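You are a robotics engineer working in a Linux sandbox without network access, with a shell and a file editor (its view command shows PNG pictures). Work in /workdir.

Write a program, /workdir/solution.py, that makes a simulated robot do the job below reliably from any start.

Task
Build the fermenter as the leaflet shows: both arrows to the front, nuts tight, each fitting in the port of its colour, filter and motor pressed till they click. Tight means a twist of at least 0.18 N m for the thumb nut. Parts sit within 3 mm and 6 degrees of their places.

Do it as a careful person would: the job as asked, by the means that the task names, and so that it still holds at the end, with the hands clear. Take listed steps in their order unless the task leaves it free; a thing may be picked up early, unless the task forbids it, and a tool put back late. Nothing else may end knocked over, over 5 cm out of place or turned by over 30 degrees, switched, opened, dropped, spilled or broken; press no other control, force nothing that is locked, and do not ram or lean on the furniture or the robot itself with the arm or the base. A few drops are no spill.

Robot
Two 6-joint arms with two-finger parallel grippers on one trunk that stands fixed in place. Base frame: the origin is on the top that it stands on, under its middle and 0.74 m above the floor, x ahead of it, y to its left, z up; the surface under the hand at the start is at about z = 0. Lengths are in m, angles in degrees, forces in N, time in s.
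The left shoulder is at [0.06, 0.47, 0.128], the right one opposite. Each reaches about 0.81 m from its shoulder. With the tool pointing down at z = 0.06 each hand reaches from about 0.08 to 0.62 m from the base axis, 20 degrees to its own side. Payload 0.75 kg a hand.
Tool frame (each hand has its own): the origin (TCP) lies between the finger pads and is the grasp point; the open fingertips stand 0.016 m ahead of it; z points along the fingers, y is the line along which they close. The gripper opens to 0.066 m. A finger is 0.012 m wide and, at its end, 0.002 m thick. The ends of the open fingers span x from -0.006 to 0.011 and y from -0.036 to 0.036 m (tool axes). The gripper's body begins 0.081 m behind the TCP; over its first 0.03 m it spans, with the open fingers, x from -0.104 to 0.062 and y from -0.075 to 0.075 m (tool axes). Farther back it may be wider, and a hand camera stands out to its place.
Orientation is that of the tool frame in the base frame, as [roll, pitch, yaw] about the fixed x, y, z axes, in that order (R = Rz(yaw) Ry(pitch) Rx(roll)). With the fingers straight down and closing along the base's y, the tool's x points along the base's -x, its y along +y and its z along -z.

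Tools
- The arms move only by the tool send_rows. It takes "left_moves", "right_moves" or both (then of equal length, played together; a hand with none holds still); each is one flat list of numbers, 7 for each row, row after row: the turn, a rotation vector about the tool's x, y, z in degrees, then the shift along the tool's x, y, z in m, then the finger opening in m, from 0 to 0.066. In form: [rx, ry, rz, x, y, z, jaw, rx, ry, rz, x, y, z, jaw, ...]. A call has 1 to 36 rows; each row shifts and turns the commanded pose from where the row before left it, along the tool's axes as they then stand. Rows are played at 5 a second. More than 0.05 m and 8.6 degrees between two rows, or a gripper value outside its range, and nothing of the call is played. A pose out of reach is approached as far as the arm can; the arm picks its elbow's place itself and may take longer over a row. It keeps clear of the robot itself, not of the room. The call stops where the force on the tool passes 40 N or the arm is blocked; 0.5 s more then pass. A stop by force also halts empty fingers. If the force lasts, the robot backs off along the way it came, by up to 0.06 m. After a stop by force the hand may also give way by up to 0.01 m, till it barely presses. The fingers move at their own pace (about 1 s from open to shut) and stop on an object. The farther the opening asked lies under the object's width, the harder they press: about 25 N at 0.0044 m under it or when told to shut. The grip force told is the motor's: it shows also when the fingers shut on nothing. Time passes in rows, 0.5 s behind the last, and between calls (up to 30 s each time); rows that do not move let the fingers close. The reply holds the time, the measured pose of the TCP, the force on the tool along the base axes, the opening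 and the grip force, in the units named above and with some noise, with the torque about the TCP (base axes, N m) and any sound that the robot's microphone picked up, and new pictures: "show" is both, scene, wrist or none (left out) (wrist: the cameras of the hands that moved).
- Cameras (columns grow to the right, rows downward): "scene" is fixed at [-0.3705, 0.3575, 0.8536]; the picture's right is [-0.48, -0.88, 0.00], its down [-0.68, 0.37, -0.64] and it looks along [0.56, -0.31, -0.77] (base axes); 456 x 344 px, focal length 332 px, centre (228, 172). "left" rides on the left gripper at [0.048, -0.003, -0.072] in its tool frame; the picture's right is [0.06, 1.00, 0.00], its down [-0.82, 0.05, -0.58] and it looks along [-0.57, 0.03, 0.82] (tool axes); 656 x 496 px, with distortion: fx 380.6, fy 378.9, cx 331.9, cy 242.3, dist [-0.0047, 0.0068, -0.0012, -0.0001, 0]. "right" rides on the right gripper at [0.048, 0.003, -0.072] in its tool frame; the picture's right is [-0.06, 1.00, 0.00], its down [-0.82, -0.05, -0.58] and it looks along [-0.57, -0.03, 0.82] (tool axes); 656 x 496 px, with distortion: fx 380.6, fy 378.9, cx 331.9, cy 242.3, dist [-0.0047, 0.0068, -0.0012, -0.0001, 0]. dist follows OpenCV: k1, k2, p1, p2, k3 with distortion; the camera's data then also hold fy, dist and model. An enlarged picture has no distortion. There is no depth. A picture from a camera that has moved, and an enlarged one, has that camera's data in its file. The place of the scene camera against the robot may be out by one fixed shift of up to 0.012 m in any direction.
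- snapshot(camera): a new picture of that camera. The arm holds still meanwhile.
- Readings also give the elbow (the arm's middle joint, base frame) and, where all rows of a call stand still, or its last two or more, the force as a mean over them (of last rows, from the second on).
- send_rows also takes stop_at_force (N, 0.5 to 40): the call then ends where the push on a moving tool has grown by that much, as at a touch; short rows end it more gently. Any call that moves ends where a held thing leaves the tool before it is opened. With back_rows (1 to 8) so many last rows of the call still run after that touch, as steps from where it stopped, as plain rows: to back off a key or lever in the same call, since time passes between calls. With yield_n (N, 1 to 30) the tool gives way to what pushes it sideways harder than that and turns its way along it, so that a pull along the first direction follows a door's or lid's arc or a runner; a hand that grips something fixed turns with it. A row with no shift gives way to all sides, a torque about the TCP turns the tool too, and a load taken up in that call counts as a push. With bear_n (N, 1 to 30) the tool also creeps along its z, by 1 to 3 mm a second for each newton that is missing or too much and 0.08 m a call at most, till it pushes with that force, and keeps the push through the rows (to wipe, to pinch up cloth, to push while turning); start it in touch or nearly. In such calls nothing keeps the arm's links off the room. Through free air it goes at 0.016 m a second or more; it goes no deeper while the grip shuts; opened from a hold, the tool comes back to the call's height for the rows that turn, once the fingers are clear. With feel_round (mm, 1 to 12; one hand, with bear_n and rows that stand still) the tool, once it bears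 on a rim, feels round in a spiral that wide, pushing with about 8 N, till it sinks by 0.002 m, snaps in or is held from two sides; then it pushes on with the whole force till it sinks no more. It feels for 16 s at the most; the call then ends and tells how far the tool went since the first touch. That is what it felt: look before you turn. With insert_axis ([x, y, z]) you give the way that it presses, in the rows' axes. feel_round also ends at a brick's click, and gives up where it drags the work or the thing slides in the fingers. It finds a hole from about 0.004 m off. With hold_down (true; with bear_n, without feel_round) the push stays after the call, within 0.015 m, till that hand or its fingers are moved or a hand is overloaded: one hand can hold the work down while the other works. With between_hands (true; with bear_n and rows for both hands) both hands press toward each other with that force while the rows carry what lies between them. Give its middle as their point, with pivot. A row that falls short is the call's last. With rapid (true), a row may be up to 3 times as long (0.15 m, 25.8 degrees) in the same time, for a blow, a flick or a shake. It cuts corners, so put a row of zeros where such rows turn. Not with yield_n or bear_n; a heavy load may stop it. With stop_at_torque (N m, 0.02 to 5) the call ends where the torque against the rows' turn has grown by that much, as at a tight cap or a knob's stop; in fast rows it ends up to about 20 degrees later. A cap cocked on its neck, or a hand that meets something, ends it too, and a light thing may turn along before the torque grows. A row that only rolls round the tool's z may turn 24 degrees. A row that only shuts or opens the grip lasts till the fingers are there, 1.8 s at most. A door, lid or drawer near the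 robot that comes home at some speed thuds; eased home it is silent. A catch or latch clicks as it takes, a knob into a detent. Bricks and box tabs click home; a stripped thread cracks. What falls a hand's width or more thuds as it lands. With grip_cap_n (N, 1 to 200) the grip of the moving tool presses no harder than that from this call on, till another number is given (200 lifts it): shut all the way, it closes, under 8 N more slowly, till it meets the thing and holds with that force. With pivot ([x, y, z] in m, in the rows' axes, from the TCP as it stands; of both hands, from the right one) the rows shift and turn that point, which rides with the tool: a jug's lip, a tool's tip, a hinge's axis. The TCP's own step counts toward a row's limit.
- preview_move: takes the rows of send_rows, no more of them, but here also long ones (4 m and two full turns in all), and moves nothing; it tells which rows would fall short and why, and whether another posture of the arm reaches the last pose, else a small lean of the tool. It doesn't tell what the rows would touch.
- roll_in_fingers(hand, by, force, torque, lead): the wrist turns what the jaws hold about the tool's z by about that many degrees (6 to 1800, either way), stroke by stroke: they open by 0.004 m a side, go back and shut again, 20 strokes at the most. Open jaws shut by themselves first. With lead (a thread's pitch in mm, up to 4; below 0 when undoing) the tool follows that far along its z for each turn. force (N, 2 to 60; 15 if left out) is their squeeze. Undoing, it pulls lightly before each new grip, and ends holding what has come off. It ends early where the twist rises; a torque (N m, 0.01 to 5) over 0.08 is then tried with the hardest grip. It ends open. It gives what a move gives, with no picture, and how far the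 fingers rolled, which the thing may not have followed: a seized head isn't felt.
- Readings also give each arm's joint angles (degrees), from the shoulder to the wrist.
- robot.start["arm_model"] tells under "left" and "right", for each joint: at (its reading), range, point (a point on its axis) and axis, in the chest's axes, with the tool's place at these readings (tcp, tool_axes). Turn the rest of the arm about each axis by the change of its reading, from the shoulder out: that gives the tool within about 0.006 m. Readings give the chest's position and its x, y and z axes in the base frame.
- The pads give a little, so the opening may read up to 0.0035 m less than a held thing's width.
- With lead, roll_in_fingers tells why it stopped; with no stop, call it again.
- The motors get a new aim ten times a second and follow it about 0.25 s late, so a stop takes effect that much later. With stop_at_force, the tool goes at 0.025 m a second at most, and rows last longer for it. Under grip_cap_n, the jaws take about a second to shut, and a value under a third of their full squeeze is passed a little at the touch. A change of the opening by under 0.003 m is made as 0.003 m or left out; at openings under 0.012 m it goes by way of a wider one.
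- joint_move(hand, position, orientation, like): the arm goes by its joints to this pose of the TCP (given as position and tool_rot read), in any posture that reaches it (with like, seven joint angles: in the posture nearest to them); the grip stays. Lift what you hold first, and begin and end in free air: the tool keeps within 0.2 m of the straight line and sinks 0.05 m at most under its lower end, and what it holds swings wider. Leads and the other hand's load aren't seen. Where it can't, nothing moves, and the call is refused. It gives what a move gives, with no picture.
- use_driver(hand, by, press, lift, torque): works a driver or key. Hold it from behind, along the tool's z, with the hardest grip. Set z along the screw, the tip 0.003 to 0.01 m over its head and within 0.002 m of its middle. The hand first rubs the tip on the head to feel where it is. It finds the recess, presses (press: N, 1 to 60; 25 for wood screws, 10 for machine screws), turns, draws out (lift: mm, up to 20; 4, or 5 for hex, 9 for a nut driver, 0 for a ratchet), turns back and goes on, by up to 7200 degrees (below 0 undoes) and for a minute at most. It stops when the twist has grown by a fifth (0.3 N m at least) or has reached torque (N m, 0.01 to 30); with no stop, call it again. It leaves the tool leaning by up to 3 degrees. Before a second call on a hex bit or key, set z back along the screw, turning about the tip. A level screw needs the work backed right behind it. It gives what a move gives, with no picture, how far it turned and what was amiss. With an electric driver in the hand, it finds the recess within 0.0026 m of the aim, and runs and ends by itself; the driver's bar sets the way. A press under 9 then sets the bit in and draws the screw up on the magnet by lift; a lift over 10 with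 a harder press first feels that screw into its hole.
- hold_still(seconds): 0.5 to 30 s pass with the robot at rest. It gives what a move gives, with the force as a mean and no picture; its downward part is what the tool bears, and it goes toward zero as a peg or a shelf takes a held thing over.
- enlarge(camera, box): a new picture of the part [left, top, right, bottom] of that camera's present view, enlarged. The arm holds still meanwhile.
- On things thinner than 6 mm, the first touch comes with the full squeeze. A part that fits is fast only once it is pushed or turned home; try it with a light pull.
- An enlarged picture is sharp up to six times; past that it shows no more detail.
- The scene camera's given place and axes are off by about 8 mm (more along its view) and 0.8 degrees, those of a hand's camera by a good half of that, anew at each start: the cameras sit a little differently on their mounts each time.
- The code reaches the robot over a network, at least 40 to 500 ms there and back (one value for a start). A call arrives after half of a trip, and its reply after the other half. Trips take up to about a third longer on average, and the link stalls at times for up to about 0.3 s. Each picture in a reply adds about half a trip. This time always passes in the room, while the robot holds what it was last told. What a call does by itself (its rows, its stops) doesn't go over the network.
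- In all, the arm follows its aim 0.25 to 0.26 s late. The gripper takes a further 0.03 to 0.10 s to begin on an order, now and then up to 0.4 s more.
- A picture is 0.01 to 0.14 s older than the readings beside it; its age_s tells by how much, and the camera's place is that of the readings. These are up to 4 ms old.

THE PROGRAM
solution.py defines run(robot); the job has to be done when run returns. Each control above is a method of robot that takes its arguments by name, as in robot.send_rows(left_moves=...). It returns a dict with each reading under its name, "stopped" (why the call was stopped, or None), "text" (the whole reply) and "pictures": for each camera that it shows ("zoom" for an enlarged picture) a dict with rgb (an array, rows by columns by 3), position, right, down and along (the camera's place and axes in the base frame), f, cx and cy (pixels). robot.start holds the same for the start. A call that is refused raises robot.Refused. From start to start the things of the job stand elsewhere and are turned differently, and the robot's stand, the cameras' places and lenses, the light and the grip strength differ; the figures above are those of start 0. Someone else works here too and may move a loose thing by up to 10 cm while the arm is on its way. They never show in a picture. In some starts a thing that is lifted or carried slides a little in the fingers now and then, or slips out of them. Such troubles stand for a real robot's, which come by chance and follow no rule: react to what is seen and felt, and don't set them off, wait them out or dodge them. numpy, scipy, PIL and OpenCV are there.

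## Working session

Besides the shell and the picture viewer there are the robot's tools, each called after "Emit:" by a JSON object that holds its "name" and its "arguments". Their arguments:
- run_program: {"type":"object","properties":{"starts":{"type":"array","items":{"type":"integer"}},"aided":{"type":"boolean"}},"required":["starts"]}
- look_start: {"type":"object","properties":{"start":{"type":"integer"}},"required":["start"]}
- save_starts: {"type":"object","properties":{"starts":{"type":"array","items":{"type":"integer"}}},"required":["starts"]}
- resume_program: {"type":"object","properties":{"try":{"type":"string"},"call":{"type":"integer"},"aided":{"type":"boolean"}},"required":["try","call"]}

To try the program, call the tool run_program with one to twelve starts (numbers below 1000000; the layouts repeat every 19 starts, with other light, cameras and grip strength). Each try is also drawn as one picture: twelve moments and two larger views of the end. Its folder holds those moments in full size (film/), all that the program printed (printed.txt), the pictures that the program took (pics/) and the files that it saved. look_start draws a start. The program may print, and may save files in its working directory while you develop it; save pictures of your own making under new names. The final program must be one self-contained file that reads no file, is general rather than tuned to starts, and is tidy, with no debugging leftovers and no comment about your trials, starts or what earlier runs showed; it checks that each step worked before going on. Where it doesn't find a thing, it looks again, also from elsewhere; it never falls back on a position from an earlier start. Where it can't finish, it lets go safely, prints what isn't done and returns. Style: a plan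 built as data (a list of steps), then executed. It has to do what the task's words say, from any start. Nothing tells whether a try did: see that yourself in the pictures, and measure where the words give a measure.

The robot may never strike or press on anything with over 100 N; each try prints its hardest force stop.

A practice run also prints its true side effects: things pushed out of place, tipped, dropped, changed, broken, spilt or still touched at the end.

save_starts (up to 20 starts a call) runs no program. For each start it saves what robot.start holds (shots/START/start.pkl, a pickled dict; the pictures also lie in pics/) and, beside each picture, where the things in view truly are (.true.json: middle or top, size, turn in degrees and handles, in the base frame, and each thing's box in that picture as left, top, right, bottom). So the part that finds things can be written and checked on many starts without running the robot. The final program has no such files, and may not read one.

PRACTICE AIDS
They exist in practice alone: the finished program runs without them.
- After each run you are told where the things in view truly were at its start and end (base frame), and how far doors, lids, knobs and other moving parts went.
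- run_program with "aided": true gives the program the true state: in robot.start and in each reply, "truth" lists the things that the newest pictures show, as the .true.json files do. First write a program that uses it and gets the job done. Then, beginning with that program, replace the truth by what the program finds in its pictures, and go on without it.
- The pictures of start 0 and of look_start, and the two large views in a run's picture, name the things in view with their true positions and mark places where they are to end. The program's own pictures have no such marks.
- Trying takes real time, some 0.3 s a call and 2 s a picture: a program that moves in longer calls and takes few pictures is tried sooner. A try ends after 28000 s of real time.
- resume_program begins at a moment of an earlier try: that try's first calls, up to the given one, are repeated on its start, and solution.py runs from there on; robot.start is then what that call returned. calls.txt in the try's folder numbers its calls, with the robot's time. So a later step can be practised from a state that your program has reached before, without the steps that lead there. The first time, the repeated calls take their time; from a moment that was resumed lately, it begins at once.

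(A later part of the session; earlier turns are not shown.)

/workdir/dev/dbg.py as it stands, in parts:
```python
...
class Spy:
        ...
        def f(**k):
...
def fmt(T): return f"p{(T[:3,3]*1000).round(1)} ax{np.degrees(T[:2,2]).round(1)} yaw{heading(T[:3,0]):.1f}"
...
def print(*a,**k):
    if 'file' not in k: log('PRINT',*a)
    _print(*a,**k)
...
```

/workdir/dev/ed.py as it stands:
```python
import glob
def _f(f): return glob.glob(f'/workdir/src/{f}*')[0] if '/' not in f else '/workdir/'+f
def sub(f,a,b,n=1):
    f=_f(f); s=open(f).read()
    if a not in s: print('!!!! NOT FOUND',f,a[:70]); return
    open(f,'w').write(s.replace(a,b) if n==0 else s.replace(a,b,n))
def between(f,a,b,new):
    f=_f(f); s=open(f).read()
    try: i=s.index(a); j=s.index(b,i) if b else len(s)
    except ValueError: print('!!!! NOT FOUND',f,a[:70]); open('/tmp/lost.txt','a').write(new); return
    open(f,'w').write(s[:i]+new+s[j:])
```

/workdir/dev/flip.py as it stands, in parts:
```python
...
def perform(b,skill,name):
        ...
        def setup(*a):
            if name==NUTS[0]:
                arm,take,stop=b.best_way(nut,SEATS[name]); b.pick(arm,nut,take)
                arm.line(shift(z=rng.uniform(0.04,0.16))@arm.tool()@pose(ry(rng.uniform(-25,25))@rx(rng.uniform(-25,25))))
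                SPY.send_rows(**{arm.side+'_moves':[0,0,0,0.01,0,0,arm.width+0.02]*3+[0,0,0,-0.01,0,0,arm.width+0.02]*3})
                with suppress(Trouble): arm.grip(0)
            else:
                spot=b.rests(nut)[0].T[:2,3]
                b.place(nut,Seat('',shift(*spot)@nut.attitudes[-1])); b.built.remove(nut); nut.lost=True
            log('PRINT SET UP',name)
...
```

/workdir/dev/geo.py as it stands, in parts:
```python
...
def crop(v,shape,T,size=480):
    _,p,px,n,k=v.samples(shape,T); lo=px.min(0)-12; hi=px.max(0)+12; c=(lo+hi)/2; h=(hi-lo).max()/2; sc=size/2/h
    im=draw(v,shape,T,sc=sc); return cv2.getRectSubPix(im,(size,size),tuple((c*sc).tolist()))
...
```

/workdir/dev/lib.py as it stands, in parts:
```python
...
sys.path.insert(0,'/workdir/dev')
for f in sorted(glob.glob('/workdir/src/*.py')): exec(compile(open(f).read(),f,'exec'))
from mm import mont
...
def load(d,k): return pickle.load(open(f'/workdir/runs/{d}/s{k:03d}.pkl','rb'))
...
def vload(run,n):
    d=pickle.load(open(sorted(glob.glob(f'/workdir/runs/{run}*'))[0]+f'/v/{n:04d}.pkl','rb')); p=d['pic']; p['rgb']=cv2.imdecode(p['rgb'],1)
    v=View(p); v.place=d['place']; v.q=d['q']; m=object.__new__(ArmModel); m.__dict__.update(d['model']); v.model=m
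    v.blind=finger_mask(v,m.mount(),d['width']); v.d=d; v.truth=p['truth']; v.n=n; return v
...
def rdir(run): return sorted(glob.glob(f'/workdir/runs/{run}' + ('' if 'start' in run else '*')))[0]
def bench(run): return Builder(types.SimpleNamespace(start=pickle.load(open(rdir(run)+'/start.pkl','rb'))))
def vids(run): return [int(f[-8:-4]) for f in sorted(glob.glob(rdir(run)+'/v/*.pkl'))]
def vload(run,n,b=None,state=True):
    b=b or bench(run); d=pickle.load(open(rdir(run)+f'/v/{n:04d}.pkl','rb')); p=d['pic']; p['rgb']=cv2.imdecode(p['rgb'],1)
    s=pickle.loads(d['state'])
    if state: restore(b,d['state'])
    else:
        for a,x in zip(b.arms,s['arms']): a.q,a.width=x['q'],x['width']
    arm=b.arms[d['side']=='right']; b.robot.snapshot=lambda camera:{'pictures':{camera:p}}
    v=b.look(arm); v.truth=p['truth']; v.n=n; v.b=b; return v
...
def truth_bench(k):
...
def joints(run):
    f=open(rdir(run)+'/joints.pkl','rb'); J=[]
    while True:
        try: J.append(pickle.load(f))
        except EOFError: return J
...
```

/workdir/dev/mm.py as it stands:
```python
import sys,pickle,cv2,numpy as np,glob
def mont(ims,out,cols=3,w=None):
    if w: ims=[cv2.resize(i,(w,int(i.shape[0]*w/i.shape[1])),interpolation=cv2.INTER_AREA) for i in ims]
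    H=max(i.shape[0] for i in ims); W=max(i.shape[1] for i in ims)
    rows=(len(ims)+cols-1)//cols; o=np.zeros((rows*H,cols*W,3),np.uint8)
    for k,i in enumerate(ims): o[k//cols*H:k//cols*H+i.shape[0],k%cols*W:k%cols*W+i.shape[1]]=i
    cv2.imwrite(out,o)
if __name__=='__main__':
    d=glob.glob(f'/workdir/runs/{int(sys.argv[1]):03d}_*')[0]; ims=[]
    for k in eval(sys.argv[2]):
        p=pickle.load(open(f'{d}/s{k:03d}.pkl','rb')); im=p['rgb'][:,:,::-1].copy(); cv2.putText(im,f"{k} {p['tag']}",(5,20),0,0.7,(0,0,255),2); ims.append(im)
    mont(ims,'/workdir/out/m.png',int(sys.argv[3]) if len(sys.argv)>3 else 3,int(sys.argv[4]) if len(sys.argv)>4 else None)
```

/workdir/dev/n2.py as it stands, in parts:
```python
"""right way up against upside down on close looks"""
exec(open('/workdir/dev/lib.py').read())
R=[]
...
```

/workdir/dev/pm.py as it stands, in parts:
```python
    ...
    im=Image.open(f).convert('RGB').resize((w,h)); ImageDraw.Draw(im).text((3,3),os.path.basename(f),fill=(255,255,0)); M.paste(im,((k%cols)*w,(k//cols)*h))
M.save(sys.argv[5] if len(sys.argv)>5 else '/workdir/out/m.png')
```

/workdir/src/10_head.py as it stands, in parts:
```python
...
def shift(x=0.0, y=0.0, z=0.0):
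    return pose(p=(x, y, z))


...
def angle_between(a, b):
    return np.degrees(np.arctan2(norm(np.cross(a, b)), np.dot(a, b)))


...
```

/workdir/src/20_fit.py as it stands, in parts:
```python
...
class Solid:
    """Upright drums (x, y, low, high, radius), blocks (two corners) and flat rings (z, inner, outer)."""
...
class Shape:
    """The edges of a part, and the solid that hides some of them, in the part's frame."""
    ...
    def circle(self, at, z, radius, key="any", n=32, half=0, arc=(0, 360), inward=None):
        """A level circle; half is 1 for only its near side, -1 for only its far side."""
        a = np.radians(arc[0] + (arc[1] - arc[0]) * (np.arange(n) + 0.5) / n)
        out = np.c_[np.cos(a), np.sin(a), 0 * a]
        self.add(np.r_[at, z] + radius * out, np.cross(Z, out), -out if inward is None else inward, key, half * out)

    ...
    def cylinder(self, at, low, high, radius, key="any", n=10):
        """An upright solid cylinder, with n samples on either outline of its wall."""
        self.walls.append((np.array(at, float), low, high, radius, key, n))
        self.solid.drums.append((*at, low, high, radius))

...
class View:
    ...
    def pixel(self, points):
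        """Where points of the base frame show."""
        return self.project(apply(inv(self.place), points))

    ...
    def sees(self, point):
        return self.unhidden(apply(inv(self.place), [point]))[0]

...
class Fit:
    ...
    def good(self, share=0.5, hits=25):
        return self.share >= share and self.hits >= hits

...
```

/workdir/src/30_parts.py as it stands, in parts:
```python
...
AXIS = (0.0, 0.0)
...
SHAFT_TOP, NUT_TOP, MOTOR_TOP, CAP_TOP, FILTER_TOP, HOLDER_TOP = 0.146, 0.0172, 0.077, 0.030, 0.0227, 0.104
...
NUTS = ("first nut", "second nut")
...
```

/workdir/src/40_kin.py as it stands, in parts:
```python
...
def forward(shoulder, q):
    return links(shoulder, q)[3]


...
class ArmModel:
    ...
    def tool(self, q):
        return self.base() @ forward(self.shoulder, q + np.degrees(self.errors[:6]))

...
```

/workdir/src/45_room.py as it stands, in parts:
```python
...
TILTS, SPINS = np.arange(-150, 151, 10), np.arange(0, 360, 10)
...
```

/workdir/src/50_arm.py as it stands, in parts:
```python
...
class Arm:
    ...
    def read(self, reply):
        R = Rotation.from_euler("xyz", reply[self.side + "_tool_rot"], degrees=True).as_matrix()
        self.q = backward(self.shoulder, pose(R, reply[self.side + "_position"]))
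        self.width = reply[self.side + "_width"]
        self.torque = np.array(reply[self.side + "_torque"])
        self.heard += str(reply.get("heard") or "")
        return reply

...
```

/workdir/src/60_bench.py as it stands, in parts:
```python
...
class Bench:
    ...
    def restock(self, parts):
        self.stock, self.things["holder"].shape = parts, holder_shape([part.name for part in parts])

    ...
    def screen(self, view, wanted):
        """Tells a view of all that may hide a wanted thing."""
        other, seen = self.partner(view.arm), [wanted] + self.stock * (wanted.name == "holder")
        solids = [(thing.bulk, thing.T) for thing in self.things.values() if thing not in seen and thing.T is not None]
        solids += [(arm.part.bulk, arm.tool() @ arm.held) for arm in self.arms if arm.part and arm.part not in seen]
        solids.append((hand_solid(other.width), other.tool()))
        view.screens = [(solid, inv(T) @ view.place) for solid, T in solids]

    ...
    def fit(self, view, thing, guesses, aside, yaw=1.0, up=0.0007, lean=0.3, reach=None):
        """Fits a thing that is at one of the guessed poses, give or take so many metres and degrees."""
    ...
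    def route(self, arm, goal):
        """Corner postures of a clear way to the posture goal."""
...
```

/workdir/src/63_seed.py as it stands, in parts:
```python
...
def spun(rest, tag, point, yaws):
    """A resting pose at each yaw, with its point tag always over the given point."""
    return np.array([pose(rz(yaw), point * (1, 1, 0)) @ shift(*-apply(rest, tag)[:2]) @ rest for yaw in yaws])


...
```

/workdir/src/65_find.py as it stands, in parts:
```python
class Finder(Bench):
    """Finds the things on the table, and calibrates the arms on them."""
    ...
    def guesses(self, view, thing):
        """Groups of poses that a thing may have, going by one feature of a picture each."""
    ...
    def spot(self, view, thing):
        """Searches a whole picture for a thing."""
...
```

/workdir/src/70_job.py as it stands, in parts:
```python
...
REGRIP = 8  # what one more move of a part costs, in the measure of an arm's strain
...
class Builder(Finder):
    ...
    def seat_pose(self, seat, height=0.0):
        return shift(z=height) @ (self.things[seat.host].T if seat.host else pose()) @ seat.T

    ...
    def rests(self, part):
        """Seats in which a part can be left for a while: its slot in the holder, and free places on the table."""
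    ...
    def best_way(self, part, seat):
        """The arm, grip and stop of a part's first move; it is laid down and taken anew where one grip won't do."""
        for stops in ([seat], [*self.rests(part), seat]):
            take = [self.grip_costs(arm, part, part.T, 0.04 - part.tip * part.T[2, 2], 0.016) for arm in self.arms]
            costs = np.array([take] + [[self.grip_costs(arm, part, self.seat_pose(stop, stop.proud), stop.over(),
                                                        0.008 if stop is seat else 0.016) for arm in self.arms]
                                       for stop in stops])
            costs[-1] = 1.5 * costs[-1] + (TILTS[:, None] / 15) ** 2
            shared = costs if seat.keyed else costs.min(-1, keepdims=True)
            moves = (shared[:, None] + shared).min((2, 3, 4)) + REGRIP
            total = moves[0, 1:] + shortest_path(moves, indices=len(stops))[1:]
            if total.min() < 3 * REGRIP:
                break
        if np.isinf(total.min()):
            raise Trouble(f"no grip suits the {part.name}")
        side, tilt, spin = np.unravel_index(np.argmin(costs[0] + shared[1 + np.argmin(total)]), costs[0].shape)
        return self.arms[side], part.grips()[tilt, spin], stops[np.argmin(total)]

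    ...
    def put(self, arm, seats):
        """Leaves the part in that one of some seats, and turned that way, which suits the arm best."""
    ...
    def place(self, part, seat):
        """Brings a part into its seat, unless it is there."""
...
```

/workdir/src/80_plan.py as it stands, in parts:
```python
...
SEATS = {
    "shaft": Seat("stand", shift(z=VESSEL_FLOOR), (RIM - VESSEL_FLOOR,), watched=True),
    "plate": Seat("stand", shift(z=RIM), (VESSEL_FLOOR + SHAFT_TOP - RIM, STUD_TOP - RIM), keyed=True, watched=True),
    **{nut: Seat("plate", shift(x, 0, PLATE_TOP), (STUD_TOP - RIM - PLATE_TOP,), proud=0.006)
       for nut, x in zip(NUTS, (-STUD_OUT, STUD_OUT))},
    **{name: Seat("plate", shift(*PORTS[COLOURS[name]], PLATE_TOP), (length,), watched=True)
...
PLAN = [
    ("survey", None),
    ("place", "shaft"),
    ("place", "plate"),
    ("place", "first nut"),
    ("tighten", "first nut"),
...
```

```bash
cd /workdir && cat runs/03[6-9]*/log.txt runs/042*/log.txt 2>/dev/null | grep -E " way (first|second) nut" | sed -E 's/.* way (first|second).* (left|right) tilt (-?[0-9]+).*/\1 \2 \3/' | sort | uniq -c | tr '\n' ';'; echo
python - <<'E'
exec(open('/workdir/dev/ed.py').read())
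sub('70','''            costs[-1] = 1.5 * costs[-1] + (TILTS[:, None] / 15) ** 2
''','''            costs[-1] = 1.5 * costs[-1] + slant[:, None]
''')
sub('70','''        for stops in ([seat], [*self.rests(part), seat]):
''','''        slant = (TILTS / 15) ** 2 + 2 * REGRIP * (np.abs(TILTS) > 30) * (not seat.watched)
        for stops in ([seat], [*self.rests(part), seat]):
''')
E
cat > dev/n3.py <<'E'
import sys
exec(open('/workdir/dev/lib.py').read().replace('/workdir/src/',f'/workdir/{sys.argv[1]}/'))
for k in range(19):
    b=truth_bench(k)
    for skill,name in PLAN:
        if skill!='place': continue
        p=b.things[name]; out=[]
        if p.T is None: p.T=b.seat_pose(SEATS[name]); continue
        try:
            for _ in range(5):
                arm,take,stop=b.best_way(p,SEATS[name]); p.T=b.seat_pose(stop); b.restock([o for o in b.stock if o is not p])
                out.append(f"{arm.side[0]} {np.degrees(np.arctan2(take[2,0],-take[2,2])):.0f} -> {stop.host or 'T'} {p.T[:2,3].round(2)} lean{angle_between(p.T[:3,2],Z):.0f}")
                if stop is SEATS[name]: break
        except Trouble as e: out.append(str(e)); p.T=b.seat_pose(SEATS[name])
        print(k,name,' | '.join(out),flush=True)
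E
(OMP_NUM_THREADS=1 timeout 560 python dev/n3.py src_old7 > out/a.txt 2>&1 &) ; OMP_NUM_THREADS=1 timeout 560 python dev/n3.py src > out/b.txt 2>&1; wc -l out/a.txt out/b.txt; diff out/a.txt out/b.txt | head -40
```

```text
      1 first left -100;      1 first left -20;     34 first left 0;      3 first left 10;      2 first left 100;      1 first left 40;      1 first left 60;      1 first right -40;      1 second left -10;      1 second left -30;      7 second left 0;      1 second left 10;     22 second left 30;
  209 out/a.txt
  209 out/b.txt
  418 total
```

```bash
cd /workdir && sed -i 's/if name==NUTS\[0\]:/if False:/' dev/flip.py && cat src/*.py dev/dbg.py dev/flip.py > solution.py && python -c "import solution"
```

```text
(no output)
```

Emit:
{"name": "run_program", "arguments": {"starts": [2,8,15,18], "aided": true}}

```text
start 2: the program ran to its end; ended at 1155 s after 515 calls; force stops 0; side effects: none; picture: runs/046_start2/film.png
truly, at the start (base frame, m): stirrer shaft middle [0.214, 0.162, 0.073], turned 39.0 degrees; head plate middle [0.012, 0.25, 0.017], turned -62.0 degrees; acidity probe middle [0.29, -0.343, 0.082], turned -79.0 degrees; oxygen probe middle [0.28, -0.289, 0.082], turned -79.0 degrees; temperature probe middle [0.225, -0.3, 0.084], turned -79.0 degrees; air pipe middle [0.215, -0.245, 0.079], turned -79.0 degrees; condenser middle [0.27, -0.235, 0.131], turned -79.0 degrees; thumb nut middle [0.16, 0.282, 0.009], turned -53.0 degrees; thumb nut middle [0.218, 0.264, 0.009], turned 89.0 degrees; air filter middle [0.235, -0.354, 0.122], turned 101.0 degrees; stirrer motor middle [0.02, -0.248, 0.018], turned 19.0 degrees; probe holder middle [0.252, -0.294, 0.057], turned -79.0 degrees; reagent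 jar cap middle [0.548, 0.56, 0.098], turned -75.0 degrees; reagent jar middle [0.548, 0.56, 0.052], turned -75.0 degrees; leaflet middle [0.505, 0.167, 0.133], turned -90.0 degrees
truly, at the end (base frame, m): stirrer shaft middle [0.214, 0.162, 0.073], turned 39.0 degrees; head plate middle [0.168, -0.049, 0.155], turned -90.0 degrees; oxygen probe middle [0.28, -0.289, 0.082], turned -79.0 degrees; temperature probe middle [0.225, -0.3, 0.084], turned -79.0 degrees; air pipe middle [0.215, -0.245, 0.079], turned -79.0 degrees; condenser middle [0.27, -0.235, 0.131], turned -79.0 degrees; thumb nut middle [0.168, 0.028, 0.154], turned -152.0 degrees; thumb nut middle [0.168, -0.128, 0.155], turned -113.0 degrees; stirrer motor middle [0.02, -0.248, 0.018], turned 19.0 degrees; fermenter stand middle [0.168, -0.05, 0.079], turned -90.0 degrees; probe holder middle [0.252, -0.294, 0.057], turned -79.0 degrees; reagent jar cap middle [0.548, 0.56, 0.098], turned -75.0 degrees; reagent jar middle [0.548, 0.56, 0.052], turned -75.0 degrees

start 8: the program ran to its end; ended at 1583 s after 713 calls; force stops 1, the hardest at 48 N; side effects: none; picture: runs/046_start8/film.png
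truly, at the start (base frame, m): stirrer shaft middle [0.178, 0.243, 0.073], turned 91.0 degrees; head plate middle [0.017, 0.275, 0.017], turned 98.0 degrees; acidity probe middle [0.281, -0.235, 0.082], turned -73.0 degrees; temperature probe middle [0.211, -0.199, 0.084], turned -73.0 degrees; air pipe middle [0.194, -0.147, 0.079], turned -73.0 degrees; condenser middle [0.248, -0.13, 0.131], turned -73.0 degrees; thumb nut middle [0.257, 0.323, 0.009], turned 74.0 degrees; thumb nut middle [0.212, 0.407, 0.009], turned -64.0 degrees; air filter middle [0.227, -0.252, 0.122], turned 107.0 degrees; stirrer motor middle [0.078, -0.283, 0.018], turned -113.0 degrees; probe holder middle [0.237, -0.191, 0.057], turned -73.0 degrees; fermenter stand middle [0.168, 0.05, 0.079], turned -90.0 degrees; leaflet middle [0.405, 0.369, 0.133], turned -88.0 degrees; glass slide carton middle [0.548, -0.53, 0.014], turned -83.0 degrees
truly, at the end (base frame, m): stirrer shaft middle [0.204, 0.307, 0.073], turned 81.0 degrees; head plate middle [0.171, 0.051, 0.155], turned -91.0 degrees; acidity probe middle [0.281, -0.235, 0.082], turned -73.0 degrees; temperature probe middle [0.211, -0.199, 0.084], turned -73.0 degrees; air pipe middle [0.194, -0.147, 0.079], turned -73.0 degrees; condenser middle [0.248, -0.13, 0.131], turned -73.0 degrees; thumb nut middle [0.172, 0.128, 0.154], turned -180.0 degrees; thumb nut middle [0.044, 0.219, 0.013], turned -47.0 degrees; air filter middle [0.227, -0.252, 0.122], turned 107.0 degrees; stirrer motor middle [0.078, -0.283, 0.018], turned -113.0 degrees; probe holder middle [0.237, -0.191, 0.057], turned -73.0 degrees; fermenter stand middle [0.171, 0.05, 0.079], turned -91.0 degrees; glass slide carton middle [0.548, -0.53, 0.014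], turned -83.0 degrees
setup second nut: the left arm was stopped in row 3 (left hand): the force on the tool passed its limit at 48 N (the readings are from after the stop); the commanded pose is now the measured one
setup second nut: the second nut is not where it was
place second nut: the second nut is not where it was
place second nut: the second nut is not where it was
place second nut: the second nut is not where it was
place second nut: the second nut is not where it was
place second nut: the second nut is nowhere to be seen
FAILED place second nut

start 15: the program ran to its end; ended at 925 s after 351 calls; force stops 0; side effects: ferm nut0 is still touched; picture: runs/046_start15/film.png
truly, at the start (base frame, m): stirrer shaft middle [0.283, 0.203, 0.073], turned -88.0 degrees; head plate middle [0.111, 0.234, 0.017], turned 1.0 degrees; acidity probe middle [0.262, -0.325, 0.082], turned -74.0 degrees; oxygen probe middle [0.246, -0.272, 0.082], turned -74.0 degrees; temperature probe middle [0.193, -0.287, 0.084], turned -74.0 degrees; air pipe middle [0.177, -0.235, 0.079], turned -74.0 degrees; condenser middle [0.231, -0.219, 0.131], turned -74.0 degrees; thumb nut middle [0.326, 0.373, 0.009], turned 102.0 degrees; air filter middle [0.208, -0.34, 0.122], turned 106.0 degrees; stirrer motor middle [0.018, -0.292, 0.018], turned 89.0 degrees; probe holder middle [0.219, -0.28, 0.057], turned -74.0 degrees; fermenter stand middle [0.168, 0.0, 0.079], turned -90.0 degrees; leaflet middle [0.487, 0.298, 0.133], turned -85.0 degrees
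truly, at the end (base frame, m): stirrer shaft middle [0.283, 0.203, 0.073], turned -88.0 degrees; head plate middle [0.169, 0.001, 0.155], turned -90.0 degrees; acidity probe middle [0.262, -0.325, 0.082], turned -74.0 degrees; oxygen probe middle [0.246, -0.272, 0.082], turned -74.0 degrees; temperature probe middle [0.193, -0.287, 0.084], turned -74.0 degrees; air pipe middle [0.177, -0.235, 0.079], turned -74.0 degrees; condenser middle [0.231, -0.219, 0.131], turned -74.0 degrees; thumb nut middle [0.153, 0.378, 0.071], turned 68.0 degrees; thumb nut middle [0.168, 0.078, 0.154], turned 47.0 degrees; air filter middle [0.208, -0.34, 0.122], turned 106.0 degrees; stirrer motor middle [0.018, -0.292, 0.018], turned 89.0 degrees; probe holder middle [0.219, -0.28, 0.057], turned -74.0 degrees; leaflet middle [0.487, 0.298, 0.133], turned -85.0 degrees; fermenter stand middle [0.168, 0.0, 0.079], turned -90.0 degrees; glass slide carton middle [0.548, -0.58, 0.014], turned -83.0 degrees
setup first nut: the first nut is not where it was
setup first nut: the first nut is not where it was
place first nut: the first nut lies the other way round
setup second nut: the left arm cannot reach where it should
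setup second nut: the left arm cannot reach where it should
setup second nut: the left arm cannot reach where it should
setup second nut: the left arm cannot reach where it should
setup second nut: the left arm cannot reach where it should
the left arm cannot reach where it should
EXC

start 18: the program ran to its end; ended at 1235 s after 454 calls; force stops 0; side effects: none; picture: runs/046_start18/film.png
truly, at the start (base frame, m): stirrer shaft middle [0.237, 0.17, 0.073], turned -19.0 degrees; head plate middle [0.007, 0.201, 0.017], turned -75.0 degrees; acidity probe middle [0.336, -0.366, 0.082], turned -55.0 degrees; oxygen probe middle [0.305, -0.321, 0.082], turned -55.0 degrees; temperature probe middle [0.259, -0.353, 0.084], turned -55.0 degrees; air pipe middle [0.227, -0.308, 0.079], turned -55.0 degrees; condenser middle [0.273, -0.276, 0.131], turned -55.0 degrees; thumb nut middle [0.153, 0.299, 0.009], turned 162.0 degrees; air filter middle [0.291, -0.398, 0.122], turned 125.0 degrees; stirrer motor middle [0.006, -0.214, 0.018], turned -126.0 degrees; probe holder middle [0.282, -0.337, 0.057], turned -55.0 degrees; leaflet middle [0.435, 0.264, 0.133], turned -89.0 degrees; reagent jar cap middle [0.548, 0.56, 0.098], turned -75.0 degrees; reagent jar middle [0.548, 0.56, 0.052], turned -75.0 degrees; fermenter stand middle [0.168, -0.05, 0.079], turned -90.0 degrees
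truly, at the end (base frame, m): stirrer shaft middle [0.237, 0.17, 0.073], turned -19.0 degrees; head plate middle [0.168, -0.049, 0.155], turned -90.0 degrees; acidity probe middle [0.336, -0.366, 0.082], turned -55.0 degrees; oxygen probe middle [0.305, -0.321, 0.082], turned -55.0 degrees; condenser middle [0.273, -0.276, 0.131], turned -55.0 degrees; thumb nut middle [0.168, -0.128, 0.154], turned 85.0 degrees; stirrer motor middle [0.006, -0.214, 0.018], turned -126.0 degrees; fermenter stand middle [0.168, -0.05, 0.079], turned -90.0 degrees; probe holder middle [0.282, -0.337, 0.057], turned -55.0 degrees; leaflet middle [0.435, 0.264, 0.133], turned -89.0 degrees; reagent jar cap middle [0.548, 0.56, 0.098], turned -75.0 degrees; reagent jar middle [0.548, 0.56, 0.052], turned -75.0 degrees
setup first nut: the left arm cannot reach where it should
setup first nut: the first nut slipped from the fingers
setup first nut: the first nut is not where it was
setup first nut: the first nut is not where it was
setup first nut: the first nut is not where it was
place first nut: the first nut is not where it was
place first nut: the first nut is not where it was
place first nut: the first nut is not where it was
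place first nut: the first nut is not where it was
place first nut: the first nut is not where it was
FAILED place first nut
```

```bash
cd /workdir && for k in 2 8 15 18; do echo "== $k"; awk '/STEP place .* nut/{p=1} /STEP tighten/{p=0} /FAILED/{p=0} p' runs/046_start$k/log.txt | grep -E " way |locate .*nut.*ERR|lowered|PRINT|!!" | sed -E 's/ +/ /g; s/ d \[[^]]*\]//; s/ yaw[-0-9.]+//; s/mark None//; s/ p\[[^]]*\]//; s/ before.*//; s/ nut//' | cut -c1-110 | tr '\n' ';'; echo; done
```

```text
== 2
115 way first ax[ 0. 57.3] T left tilt -140 13.0s;128 lowered True;132 way first ax[ -0. -57.3] T left tilt 100 22.3s;149 lowered True;153 way first ax[0. 0.] T left tilt -50 21.6s;169 lowered True;173 way first ax[-0. -0.] p left tilt 0 2.3s;187 lowered True;324 way second ax[ 0. 57.3] T left tilt -140 13.0s;338 lowered True;342 way second ax[ -0. -57.3] T left tilt 100 13.7s;357 lowered True;361 way second ax[0. 0.] T left tilt 40 19.6s;375 lowered True;379 way second ax[-0. -0.] p left tilt 30 1.5s;401 lowered True;
== 8
140 way first ax[40.5 40.5] T left tilt -140 21.2s;159 lowered True;163 way first ax[-40.5 -40.5] T left tilt -80 22.7s;178 lowered True;182 way first ax[0. 0.] T left tilt 40 13.6s;196 lowered True;200 way first ax[-0. -0.] p left tilt 0 1.8s;218 lowered False;225 lowered True;540 way second ax[40.5 40.5] T left tilt -140 13.4s;553 lowered True;557 way second ax[-40.5 -40.5] T left tilt 100 13.7s;572 lowered True;576 way second ax[-40.5 -40.5] T left tilt -60 13.5s;579 PRINT place second: the second nut is not where it was;598 locate second 598:49/77 ax[0. 0.]  ERR[ 0.9 -131.5 0.3] true[0.172, 0.128, 0.154] y-180 t0;598 way second ax[ 0. -0.] p right tilt 0 1.7s;600 PRINT place second: the second nut is not where it was;624 locate second 624:46/67 ax[-29.7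 -49. ]  ERR[ 4.8 -111.7 5.5] true[0.172, 0.128, 0.154] y-180 t0;624 way second ax[ 0. -0.] p right tilt -30 1.4s;627 PRINT place second: the second nut is not where it was;653 locate second 653:136/182 ax[54. 19.2]  ERR[ 18.5 -269.8 5.2] true[0.172, 0.128, 0.154] y-180 t0;653 way second ax[ 0. -0.] p right tilt -30 14.7s;656 PRINT place second: the second nut is not where it was;713 PRINT place second: the second nut is nowhere to be seen;
== 15
186 way first ax[ 0. -0.] p left tilt 0 1.3s;188 PRINT place first: the first nut lies the other way round;190 way first ax[57.3 0. ] T left tilt -140 13.0s;204 lowered True;208 way first ax[0. 0.] T left tilt -50 12.9s;220 lowered True;224 way first ax[ 0. -0.] p left tilt 0 1.4s;241 lowered True;351 PRINT EXC;
== 18
167 way first ax[0. 0.] p left tilt -10 1.3s;170 PRINT place first: the first nut is not where it was;189 locate first 189:55/68 ax[-18.1 -54.3]  ERR[ 113.4 -265.7 146.4] true[0.064, 0.18, 0.013] y-45 t90;189 way first ax[0. 0.] T right tilt -40 13.1s;192 PRINT place first: the first nut is not where it was;205 locate first 205:61/76 ax[ 16.2 -35.4]  ERR[-3.7 -1.3 -2.1] true[0.064, 0.18, 0.013] y-45 t90;205 way first ax[0. 0.] p left tilt -20 1.4s;208 PRINT place first: the first nut is not where it was;229 locate first 229:64/80 ax[ 12.7 -36.8]  ERR[-3.3 -1.7 -2.1] true[0.064, 0.18, 0.013] y-45 t90;229 way first ax[0. 0.] p left tilt -10 1.4s;232 PRINT place first: the first nut is not where it was;253 locate first 253:61/76 ax[ 14.1 -36.3]  ERR[-3.5 -1.3 -2.2] true[0.064, 0.18, 0.013] y-45 t90;253 way first ax[0. 0.] p left tilt -10 1.4s;256 PRINT place first: the first nut is not where it was;317 way second ax[40.5 40.5] T left tilt -140 12.8s;329 lowered True;333 way second ax[0. 0.] T left tilt 40 12.9s;347 lowered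 True;351 way second ax[0. 0.] p left tilt 30 1.3s;373 lowered True;
```

```bash
cd /workdir && awk '/setup second/{p=1} p' runs/046_start15/log.txt | sed -E 's/ +/ /g' | cut -c1-330 | head -24; awk '$1>=332 && $1<=347' runs/046_start15/calls.log | sed -E "s/'contact_force.*'width'/w/" | cut -c1-520; echo; grep -n -B12 -A3 "PRINT.*force on the tool" runs/046_start8/log.txt | sed -E 's/ +/ /g' | cut -c1-200
```

```text
337 STEP setup second nut t=876 real=1214
337 way second nut p[ 49.5 220. 13.5] ax[57.3 0. ] yaw0.0 T left tilt 40 19.3s
339 fit l second nut 78/79 p[187.5 358.9 0.7] ax[ 0. -0.] yaw0.1 d [-0. 0.9 0.9] ERR[ 2.5 -0.1 0.3] true[0.185, 0.359, 0.009] y72 t0
339 fit l second nut 29/105 p[186.2 360.9 17.3] ax[-0. 0.] yaw-179.9 d [-1.3 2.9 0.3] ERR[ 1.2 1.9 -0.3] true[0.185, 0.359, 0.009] y72 t0
339 fit l second nut 78/79 p[187.5 358.9 0.7] ax[ 0. -0.] yaw0.1 d [-0. 0.9 0.9] ERR[ 2.5 -0.1 0.3] true[0.185, 0.359, 0.009] y72 t0
341 fit l second nut 79/83 p[187.8 359.4 1.2] ax[-0. -0.] yaw0.1 d [0.3 0.5 0.5] ERR[2.8 0.4 0.8] true[0.185, 0.359, 0.009] y72 t0
341 fit l second nut 30/105 p[187.6 359.6 17.7] ax[-0. 0.] yaw-179.9 d [ 0.1 0.7 -0.2] ERR[2.6 0.6 0.1] true[0.185, 0.359, 0.009] y72 t0
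341 fit l second nut 79/83 p[187.8 359.4 1.2] ax[-0. -0.] yaw0.1 d [0.3 0.5 0.5] ERR[2.8 0.4 0.8] true[0.185, 0.359, 0.009] y72 t0
344 closed 0.0252 24.0
346 PRINT setup second nut: the left arm cannot reach where it should
347 PRINT setup second nut: the left arm cannot reach where it should
348 PRINT setup second nut: the left arm cannot reach where it should
349 PRINT setup second nut: the left arm cannot reach where it should
350 PRINT setup second nut: the left arm cannot reach where it should
351 PRINT the left arm cannot reach where it should
351 STEP place second nut t=925 real=1289
351 if not perform(builder, *step):
 ~~~~~~~^^^^^^^^^^^^^^^^
 File "solution.py", line 2035, in perform
 ok=_perform2(b,skill,name)
 File "solution.py", line 2004, in perform
 return _perform(b,skill,name)
 File "solution.py", line 1838, in perform
 getattr(builder, skill)(*((builder.things[name], SEATS[name]) if name else ()))
332 send_rows {'left_moves': 2} {'position': [0.1686, 0.0792, 0.1676], 'tool_rot': [180.0, -0.5, -114.5], w: 0.0244, 'grasp_force': 23.5} None []
333 send_rows {'left_moves': 2} {'position': [0.1686, 0.0792, 0.1677], 'tool_rot': [-180.0, -0.4, -114.8], w: 0.0244, 'grasp_force': 23.9} None []
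334 send_rows {'left_moves': 1, 'grip_cap_n': 200} {'position': [0.1687, 0.0793, 0.1677], 'tool_rot': [180.0, -0.4, -114.5], w: 0.0384, 'grasp_force': 0.1} None []
335 send_rows {'left_moves': 6} {'position': [0.1691, 0.0786, 0.205], 'tool_rot': [179.8, -0.1, -114.5], w: 0.0384, 'grasp_force': 0.0} None []
336 send_rows {'left_moves': 1} {'position': [0.1689, 0.079, 0.2064], 'tool_rot': [179.9, -0.2, -114.5], w: 0.0661, 'grasp_force': 0.1} None []
337 snapshot {'camera': 'left'} {} None []
338 send_rows {'left_moves': 29} {'position': [0.2234, 0.3362, 0.0874], 'tool_rot': [-178.7, -39.8, 147.9], w: 0.0661, 'grasp_force': 0.1} None []
339 snapshot {'camera': 'left'} {} None []
340 send_rows {'left_moves': 6} {'position': [0.2039, 0.3475, 0.0354], 'tool_rot': [-178.9, -39.3, 148.2], w: 0.0661, 'grasp_force': 0.0} None []
341 snapshot {'camera': 'left'} {} None []
342 send_rows {'left_moves': 2} {'position': [0.2013, 0.3492, 0.0341], 'tool_rot': [-178.9, -39.6, 148.2], w: 0.0431, 'grasp_force': 0.1} None []
343 send_rows {'left_moves': 5} {'position': [0.1908, 0.3556, 0.0217], 'tool_rot': [-178.6, -39.8, 148.1], w: 0.0431, 'grasp_force': 0.1} None []
344 send_rows {'left_moves': 1, 'grip_cap_n': 200} {'position': [0.1906, 0.3557, 0.0214], 'tool_rot': [-178.6, -39.9, 148.1], w: 0.0252, 'grasp_force': 24.0} None []
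345 send_rows {'left_moves': 7} {'position': [0.1908, 0.3553, 0.0591], 'tool_rot': [-178.5, -40.3, 148.1], w: 0.0252, 'grasp_force': 23.7} None []
346 send_rows {'left_moves': 21} {'position': [0.1622, 0.3764, 0.0829], 'tool_rot': [-178.3, -39.8, 147.8], w: 0.0252, 'grasp_force': 24.0, 'hand out of reach, approached as far as the arm can': "row 3 (row 3: the arm would meet the robot's body; short by 0.014 m and 0.0 degrees)"} None []
347 send_rows {'left_moves': 28} {'position': [0.1607, 0.3765, 0.0831], 'tool_rot': [-178.3, -40.0, 147.2], w: 0.0252, 'grasp_force': 23.5, 'hand out of reach, approached as far as the arm can': "row 4 (row 4: the arm would meet the robot's body; short by 0.004 m and 4.0 degrees)"} None []

289-438 roll 3 q5 -146.3 tq 0.25 [-1 4 -1] 0.0245 lag 3.2 nut -171.0 [-2. 5. 5.] plate [0.171, 0.051, 0.155] -91.0
290-439 roll 3 q5 -143.6 tq 0.30 [-1 4 0] 0.0245 lag 3.5 nut -174.0 [-2. 5. 5.] plate [0.171, 0.051, 0.155] -91.0
291-440 roll 3 q5 -140.7 tq 0.36 [-1 3 0] 0.0245 lag 3.6 nut -177.0 [-2. 4. 5.] plate [0.171, 0.051, 0.155] -91.0
292-441 roll 3 q5 -138.0 tq 0.43 [-1 4 0] 0.0245 lag 4.0 nut -179.0 [-2. 4. 5.] plate [0.171, 0.051, 0.155] -91.0
293-446 fit l plate 48/54 p[167.9 52.8 137.9] ax[0.1 0. ] yaw-90.4 d [ 2. 0.6 -0.3] ERR[-3.1 1.8 -0.1] true[0.171, 0.051, 0.155] y-91 t0
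294-446 fit l first nut 61/77 p[168.7 129.6 146.4] ax[0.2 0.4] yaw-89.9 d [ 3. -0.7 0.2] ERR[-3.2 1.7 1. ] true[0.172, 0.128, 0.154] y-180 t0
295-446 STEP setup second nut t=796 real=1222
296-446 way second nut p[ 47.4 227.4 13.5] ax[-40.5 -40.5] yaw-135.0 T left tilt 40 17.5s
297-449 fit l second nut 78/81 p[208.3 407.8 0.5] ax[-0. -0.1] yaw-0.3 d [ 0.4 -0.4 0.7] ERR[-3.7 0.7 0.1] true[0.212, 0.407, 0.009] y-64 t0
298-449 fit l second nut 30/105 p[208.7 409.7 17.2] ax[0. 0.] yaw179.7 d [0.8 1.6 0.3] ERR[-3.3 2.7 -0.4] true[0.212, 0.407, 0.009] y-64 t0
299-449 fit l second nut 78/81 p[208.3 407.8 0.5] ax[-0. -0.1] yaw-0.3 d [ 0.4 -0.4 0.7] ERR[-3.7 0.7 0.1] true[0.212, 0.407, 0.009] y-64 t0
300-450 !! left ['stopped in row 3 (left hand): the force on the tool passed its limit at 48 N (the readings are from after the stop); the commanded pose is now the measured one']
301:451 PRINT setup second nut: the left arm was stopped in row 3 (left hand): the force on the tool passed its limit at 48 N (the readings are from after the stop); the commanded pose is now the meas
302-453 way second nut p[ 40. 220. 0.] ax[0. 0.] yaw0.0 T left tilt 20 13.8s
303-455 fit l second nut 78/89 p[208. 408.3 1.9] ax[-0.1 -0. ] yaw-0.2 d [-0.3 0.5 1.5] ERR[-4. 1.3 1.5] true[0.212, 0.407, 0.009] y-64 t0
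304-455 fit l second nut 35/103 p[207.7 408. 18.2] ax[0.1 0. ] yaw179.8 d [-0.6 0.3 0.5] ERR[-4.3 1. 0.6] true[0.212, 0.407, 0.009] y-64 t0
```

```bash
cd /workdir && cat > dev/n4.py <<'E'
"""spot nuts in far views, for variants of the model"""
exec(open('/workdir/dev/lib.py').read())
import collections
def variant(outer,drums,low='any',nw=4):
    shape, faces = Shape(), (0.0058, NUT_TOP)
    shape.cylinder(AXIS, *faces, 0.0136, "brass", nw)
    if drums: shape.cylinder(AXIS,0,faces[0],0.0074,n=0)
    for z in faces:
        shape.circle(AXIS, z, 0.0133, "brass", 64, half=-1)
        shape.circle(AXIS, z, 0.0133, n=48, half=1)
    for z in (0, faces[0]): shape.circle(AXIS, z, 0.0074, n=24, half=1)
    for z in (0, NUT_TOP): shape.circle(AXIS, z, 0.0033, n=20)
    if not drums: shape.solid=Solid()
    if outer: shape.solid.rings=[(z, 0.0027, outer) for z in faces]
    return shape
V={k:eval(f'variant({k})') for k in sys.argv[2:]}
S=collections.defaultdict(collections.Counter); W=collections.defaultdict(list)
for d in sorted(sum([glob.glob(f'/workdir/runs/{p}*') for p in sys.argv[1].split(',')],[])):
    run=d.split('/')[-1]; b=bench(run); seen=collections.Counter()
    for n in vids(run):
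        v=vload(run,n,b)
        if b.things['stand'].T is None: continue
        for t in v.truth or []:
            if t['name']!='thumb nut' or t['centre'][2]>0.02 or not v.sees(t['centre']): continue
            key=(tuple(np.round(t['centre'],2)),round(t['tilt']/45)); seen[key]+=1
            if seen[key]>(2 if t['tilt']<20 else 6): continue
            p=b.things[NUTS[0]]
            for a in b.arms:
                if a.part is p: p=b.things[NUTS[1]]
            for m in NUTS: b.things[m].T=None
            b.screen(v,p)
            if not v.sees(t['centre']): continue
            c=np.array(t['centre']); G=[g for g in Finder.guesses(b,v,p) if len(g) and norm(g[0][:2,3]-c[:2])<0.035]
            b.guesses=lambda *a:G; near='near' if norm(v.place[:3,3]-c)<0.22 else 'far'
            for k,sh in V.items():
                p.shape=sh; f=b.spot(v,p); T=v.place@f.T; lean=angle_between(T[:3,2],Z)
                r='none' if not f.good(0.6,45) else 'ok' if abs(lean-t['tilt'])<15 else 'WRONG'
                S[near,round(t['tilt']/45)*45,k][r]+=1
                if r!='ok' and t['tilt']>20 or r=='WRONG': W[k].append(f"{run[1:3]}:{run[9:]}#{n}({f.hits}/{f.count} {lean:.0f}v{t['tilt']})")
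for k in sorted(S): print(k,dict(sorted(S[k].items())))
for k in W: print(k,*W[k][:14])
E
(OMP_NUM_THREADS=1 timeout 570 python dev/n4.py 045,046 0.05,0 0.05,1 > out/a.txt 2>&1 &) ; OMP_NUM_THREADS=1 timeout 570 python dev/n4.py 045,046 0.026,1 0,1 > out/b.txt 2>&1; sleep 5; cat out/a.txt out/b.txt | sort
```

```text
('far', 0, '0,1') {'WRONG': 9, 'none': 14, 'ok': 20}
('far', 0, '0.026,1') {'WRONG': 9, 'none': 15, 'ok': 19}
('far', 0, '0.05,0') {'WRONG': 5, 'none': 15, 'ok': 23}
('far', 0, '0.05,1') {'WRONG': 6, 'none': 15, 'ok': 22}
('far', 180, '0,1') {'ok': 10}
('far', 180, '0.026,1') {'ok': 10}
('far', 180, '0.05,0') {'ok': 10}
('far', 180, '0.05,1') {'ok': 10}
('far', 45, '0,1') {'ok': 1}
('far', 45, '0.026,1') {'ok': 1}
('far', 45, '0.05,0') {'ok': 1}
('far', 45, '0.05,1') {'ok': 1}
('far', 90, '0,1') {'WRONG': 1, 'none': 2, 'ok': 3}
('far', 90, '0.026,1') {'WRONG': 1, 'none': 1, 'ok': 4}
('far', 90, '0.05,0') {'WRONG': 4, 'none': 2}
('far', 90, '0.05,1') {'WRONG': 4, 'none': 1, 'ok': 1}
('near', 0, '0,1') {'ok': 19}
('near', 0, '0.026,1') {'ok': 19}
('near', 0, '0.05,0') {'ok': 19}
('near', 0, '0.05,1') {'ok': 19}
('near', 180, '0,1') {'ok': 21}
('near', 180, '0.026,1') {'ok': 21}
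('near', 180, '0.05,0') {'ok': 21}
('near', 180, '0.05,1') {'ok': 21}
('near', 45, '0,1') {'ok': 2}
('near', 45, '0.026,1') {'ok': 2}
('near', 45, '0.05,0') {'ok': 2}
('near', 45, '0.05,1') {'ok': 2}
('near', 90, '0,1') {'none': 36, 'ok': 30}
('near', 90, '0.026,1') {'none': 38, 'ok': 28}
('near', 90, '0.05,0') {'none': 50, 'ok': 16}
('near', 90, '0.05,1') {'none': 41, 'ok': 25}
0,1 45:0#16(75/110 91v0) 45:0#357(32/104 43v90) 45:0#374(28/105 43v90) 45:0#414(34/106 43v90) 45:0#524(49/120 90v90) 45:11#18(80/109 43v0) 45:11#20(70/88 43v0) 45:11#234(26/118 0v90) 45:11#277(69/117 90v90) 45:14#210(35/103 90v90) 45:3#16(69/109 90v0) 45:3#232(35/102 90v90) 45:3#274(36/121 90v90) 45:5#216(69/120 90v90)
0.026,1 45:0#16(75/110 91v0) 45:0#357(27/78 0v90) 45:0#374(25/78 43v90) 45:0#414(27/78 0v90) 45:0#524(49/120 90v90) 45:11#234(25/102 0v90) 45:11#277(64/113 90v90) 45:14#16(60/73 90v0) 45:14#210(28/78 90v90) 45:3#232(30/78 90v90) 45:3#274(23/79 0v90) 45:5#216(66/118 90v90) 45:5#218(54/116 90v90) 45:5#222(69/121 90v90)
0.05,0 45:0#357(26/76 90v90) 45:0#374(25/78 43v90) 45:0#414(27/83 0v90) 45:0#522(69/119 90v90) 45:0#524(28/101 90v90) 45:11#234(24/76 0v90) 45:11#275(60/116 90v90) 45:11#277(56/100 90v90) 45:14#16(60/73 90v0) 45:14#18(55/73 42v0) 45:14#210(28/83 90v90) 45:3#232(32/86 90v90) 45:3#274(27/77 90v90) 45:5#216(61/133 90v90)
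0.05,1 45:0#16(76/119 91v0) 45:0#357(27/78 0v90) 45:0#374(25/78 43v90) 45:0#414(27/78 0v90) 45:0#524(27/88 90v90) 45:11#234(24/76 0v90) 45:11#275(59/104 90v90) 45:14#16(60/73 90v0) 45:14#210(28/78 90v90) 45:3#232(30/78 90v90) 45:3#274(27/77 90v90) 45:5#26(56/77 43v0) 45:5#216(60/112 90v90) 45:5#218(55/112 90v90)
```

```bash
cd /workdir && python - <<'E'
exec(open('/workdir/dev/lib.py').read())
last=None
for n in vids('046_start8'):
    d=pickle.load(open(rdir('046_start8')+f'/v/{n:04d}.pkl','rb'))
    for t in d['pic']['truth'] or []:
        if t['name']=='stirrer shaft' and t['centre']!=last: print(n,t['centre']); last=t['centre']
b=truth_bench(15); arm=b.arms[0]; print(arm.shoulder)
st=b.things['stand']; b.things['shaft'].T=st.T@SEATS['shaft'].T; b.things['plate'].T=st.T@SEATS['plate'].T
b.things[NUTS[0]].T=b.seat_pose(SEATS[NUTS[0]]); p=b.things[NUTS[1]]; p.T=shift(0.186,0.358)
arm,take,stop=b.best_way(p,SEATS[p.name]); arm.q=arm.model.joints(shift(z=0.04)@p.T@take); arm.part,arm.held,p.T=p,inv(take),None; arm.width=0.025; arm.jaw=0
print(fmt(arm.tool()))
class Stop(Exception): pass
def travel(arm,T):
    for q in b.route(arm,arm.model.joints(T)): print(fmt(forward(arm.shoulder,q)),norm((forward(arm.shoulder,q)[:3,3]-arm.shoulder)[:2]))
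    raise Stop
b.travel=travel; b.park=lambda a:None
try: b.put(arm,[stop])
except Stop: pass
E
grep -h "would meet\|out of reach" runs/0[34]*/calls.log | sed -E "s/'contact_force.*'hand out of reach, approached as far as the arm can'//" | cut -c1-220 | awk '!s[substr($0,30,45)]++' | head -20
```

```text
3 [0.178, 0.243, 0.073]
29 [0.187, 0.315, 0.073]
449 [0.198, 0.294, 0.079]
455 [0.195, 0.303, 0.073]
462 [0.204, 0.307, 0.073]
[0.0599 0.47   0.128 ]
p[187.3 358.5  60.9] ax[-9.3 -3.4] yaw20.0
p[166.1 -68.4 248.2] ax[  2.7 -14.6] yaw100.0 0.5487865841439875
p[167.8 -76.6 199.9] ax[ 1.7 -9.8] yaw100.0 0.557171400653561
230 send_rows {'left_moves': 8} {'position': [0.5124, 0.5755, 0.2474], 'tool_rot': [-176.5, -12.8, 174.8], : 'row 3 (row 3: joint 5 at its end (1 is at the shoulder); short by 0.009 m and 0.0 degrees)'} None []
232 send_rows {'left_moves': 8} {'position': [0.5128, 0.5756, 0.2472], 'tool_rot': [-176.6, -12.6, 174.8], : 'row 2 (row 2: joint 5 at its end (1 is at the shoulder); short by 0.007 m and 0.0 degrees)'} None []
234 send_rows {'left_moves': 8} {'position': [0.5131, 0.5759, 0.2458], 'tool_rot': [-176.6, -12.6, 174.8], : 'row 2 (row 2: joint 5 at its end (1 is at the shoulder); short by 0.007 m and 0.0 degrees)'} None []
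236 send_rows {'left_moves': 8} {'position': [0.5138, 0.5759, 0.243], 'tool_rot': [-176.6, -12.8, 174.8], : 'row 2 (row 2: joint 5 at its end (1 is at the shoulder); short by 0.008 m and 0.0 degrees)'} None []
238 send_rows {'left_moves': 8} {'position': [0.5137, 0.5771, 0.2428], 'tool_rot': [-177.0, -13.0, 174.8], : 'row 2 (row 2: joint 5 at its end (1 is at the shoulder); short by 0.006 m and 0.0 degrees)'} None []
240 send_rows {'left_moves': 8} {'position': [0.5133, 0.577, 0.2425], 'tool_rot': [-176.9, -13.4, 174.8], : 'row 2 (row 2: joint 5 at its end (1 is at the shoulder); short by 0.008 m and 0.0 degrees)'} None []
242 send_rows {'left_moves': 8} {'position': [0.5134, 0.5782, 0.2424], 'tool_rot': [-176.7, -13.4, 174.1], : 'row 2 (row 2: joint 5 at its end (1 is at the shoulder); short by 0.008 m and 0.0 degrees)'} None []
244 send_rows {'left_moves': 8} {'position': [0.5131, 0.5792, 0.2423], 'tool_rot': [-176.7, -13.3, 173.8], : 'row 2 (row 2: joint 5 at its end (1 is at the shoulder); short by 0.006 m and 0.0 degrees)'} None []
240 send_rows {'left_moves': 6} {'position': [0.2187, 0.4992, 0.0542], 'tool_rot': [-177.9, 13.2, 60.0], : "row 4 (row 4: the arm would meet the robot's body; short by 0.006 m and 0.0 degrees)"} None []
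730 send_rows {'right_moves': 8} {'position': [0.2475, -0.1756, 0.2071], 'tool_rot': [179.8, -48.7, -83.5], : 'row 5 (row 5: joint 5 at its end (1 is at the shoulder); short by 0.006 m and 0.0 degrees)'} None []
576 send_rows {'right_moves': 8} {'position': [0.1216, -0.2517, 0.0378], 'tool_rot': [-178.9, -22.6, 91.2], : "row 5 (row 5: the arm would meet the robot's body; short by 0.004 m and 0.0 degrees)"} None []
346 send_rows {'left_moves': 21} {'position': [0.1622, 0.3764, 0.0829], 'tool_rot': [-178.3, -39.8, 147.8], : "row 3 (row 3: the arm would meet the robot's body; short by 0.014 m and 0.0 degrees)"} None []
347 send_rows {'left_moves': 28} {'position': [0.1607, 0.3765, 0.0831], 'tool_rot': [-178.3, -40.0, 147.2], : "row 4 (row 4: the arm would meet the robot's body; short by 0.004 m and 4.0 degrees)"} None []
348 send_rows {'left_moves': 28} {'position': [0.1598, 0.376, 0.0834], 'tool_rot': [-178.3, -40.1, 146.5], : "row 4 (row 4: the arm would meet the robot's body; short by 0.004 m and 4.0 degrees)"} None []
349 send_rows {'left_moves': 28} {'position': [0.1584, 0.3748, 0.084], 'tool_rot': [-178.7, -39.7, 144.7], : "row 4 (row 4: the arm would meet the robot's body; short by 0.004 m and 4.0 degrees)"} None []
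351 send_rows {'left_moves': 28} {'position': [0.1579, 0.3741, 0.0839], 'tool_rot': [-178.7, -39.7, 143.5], : "row 4 (row 4: the arm would meet the robot's body; short by 0.003 m and 3.0 degrees)"} None []
91 send_rows {'left_moves': 20} {'position': [0.0698, 0.3289, 0.0906], 'tool_rot': [-156.0, -21.5, 36.3], : "row 18 (row 18: the arm would meet the robot's body; short by 0.005 m and 4.0 degrees)"} None []
```

```bash
cd /workdir && cat > dev/n5.py <<'E'
s=open('/workdir/dev/n4.py').read(); exec(s[:s.index('V={')])
ims=[]
for run,n in [('045_start0',357),('045_start0',374),('045_start0',524),('045_start11',277),('045_start7',399),('045_start5',218),('046_start18',205),('046_start18',208),('046_start18',229),('046_start8',579),('045_start11',95),('045_start11',97),('045_start0',16),('045_start14',16),('045_start14',18),('045_start11',77),('045_start0',334),('045_start3',274)]:
    b=bench(run); v=vload(run,n,b); p=b.things[NUTS[0]]; p.shape=eval(sys.argv[1])
    for m in NUTS: b.things[m].T=None
    t=min([t for t in v.truth if t['name']=='thumb nut' and t['centre'][2]<0.02],key=lambda t:norm(v.pixel(t['centre'])-v.size/2))
    rest=min(p.attitudes,key=lambda r:abs(angle_between(r[:3,2],Z)-t['tilt']))
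    f=b.fit(v,p,spun(rest,0.0086*Z,np.array(t['centre']),range(0,360,6)),0.006,6)
    ims.append(crop(v,p.shape,f.T,300,f"{run[4:]}#{n} {f.hits}/{f.count} t{t['tilt']}"))
cv2.imwrite('/workdir/out/m.png',np.vstack([np.hstack(ims[i:i+6]) for i in range(0,18,6)]))
E
python dev/n5.py "variant(0,1)"
```

```text
(no output)
```

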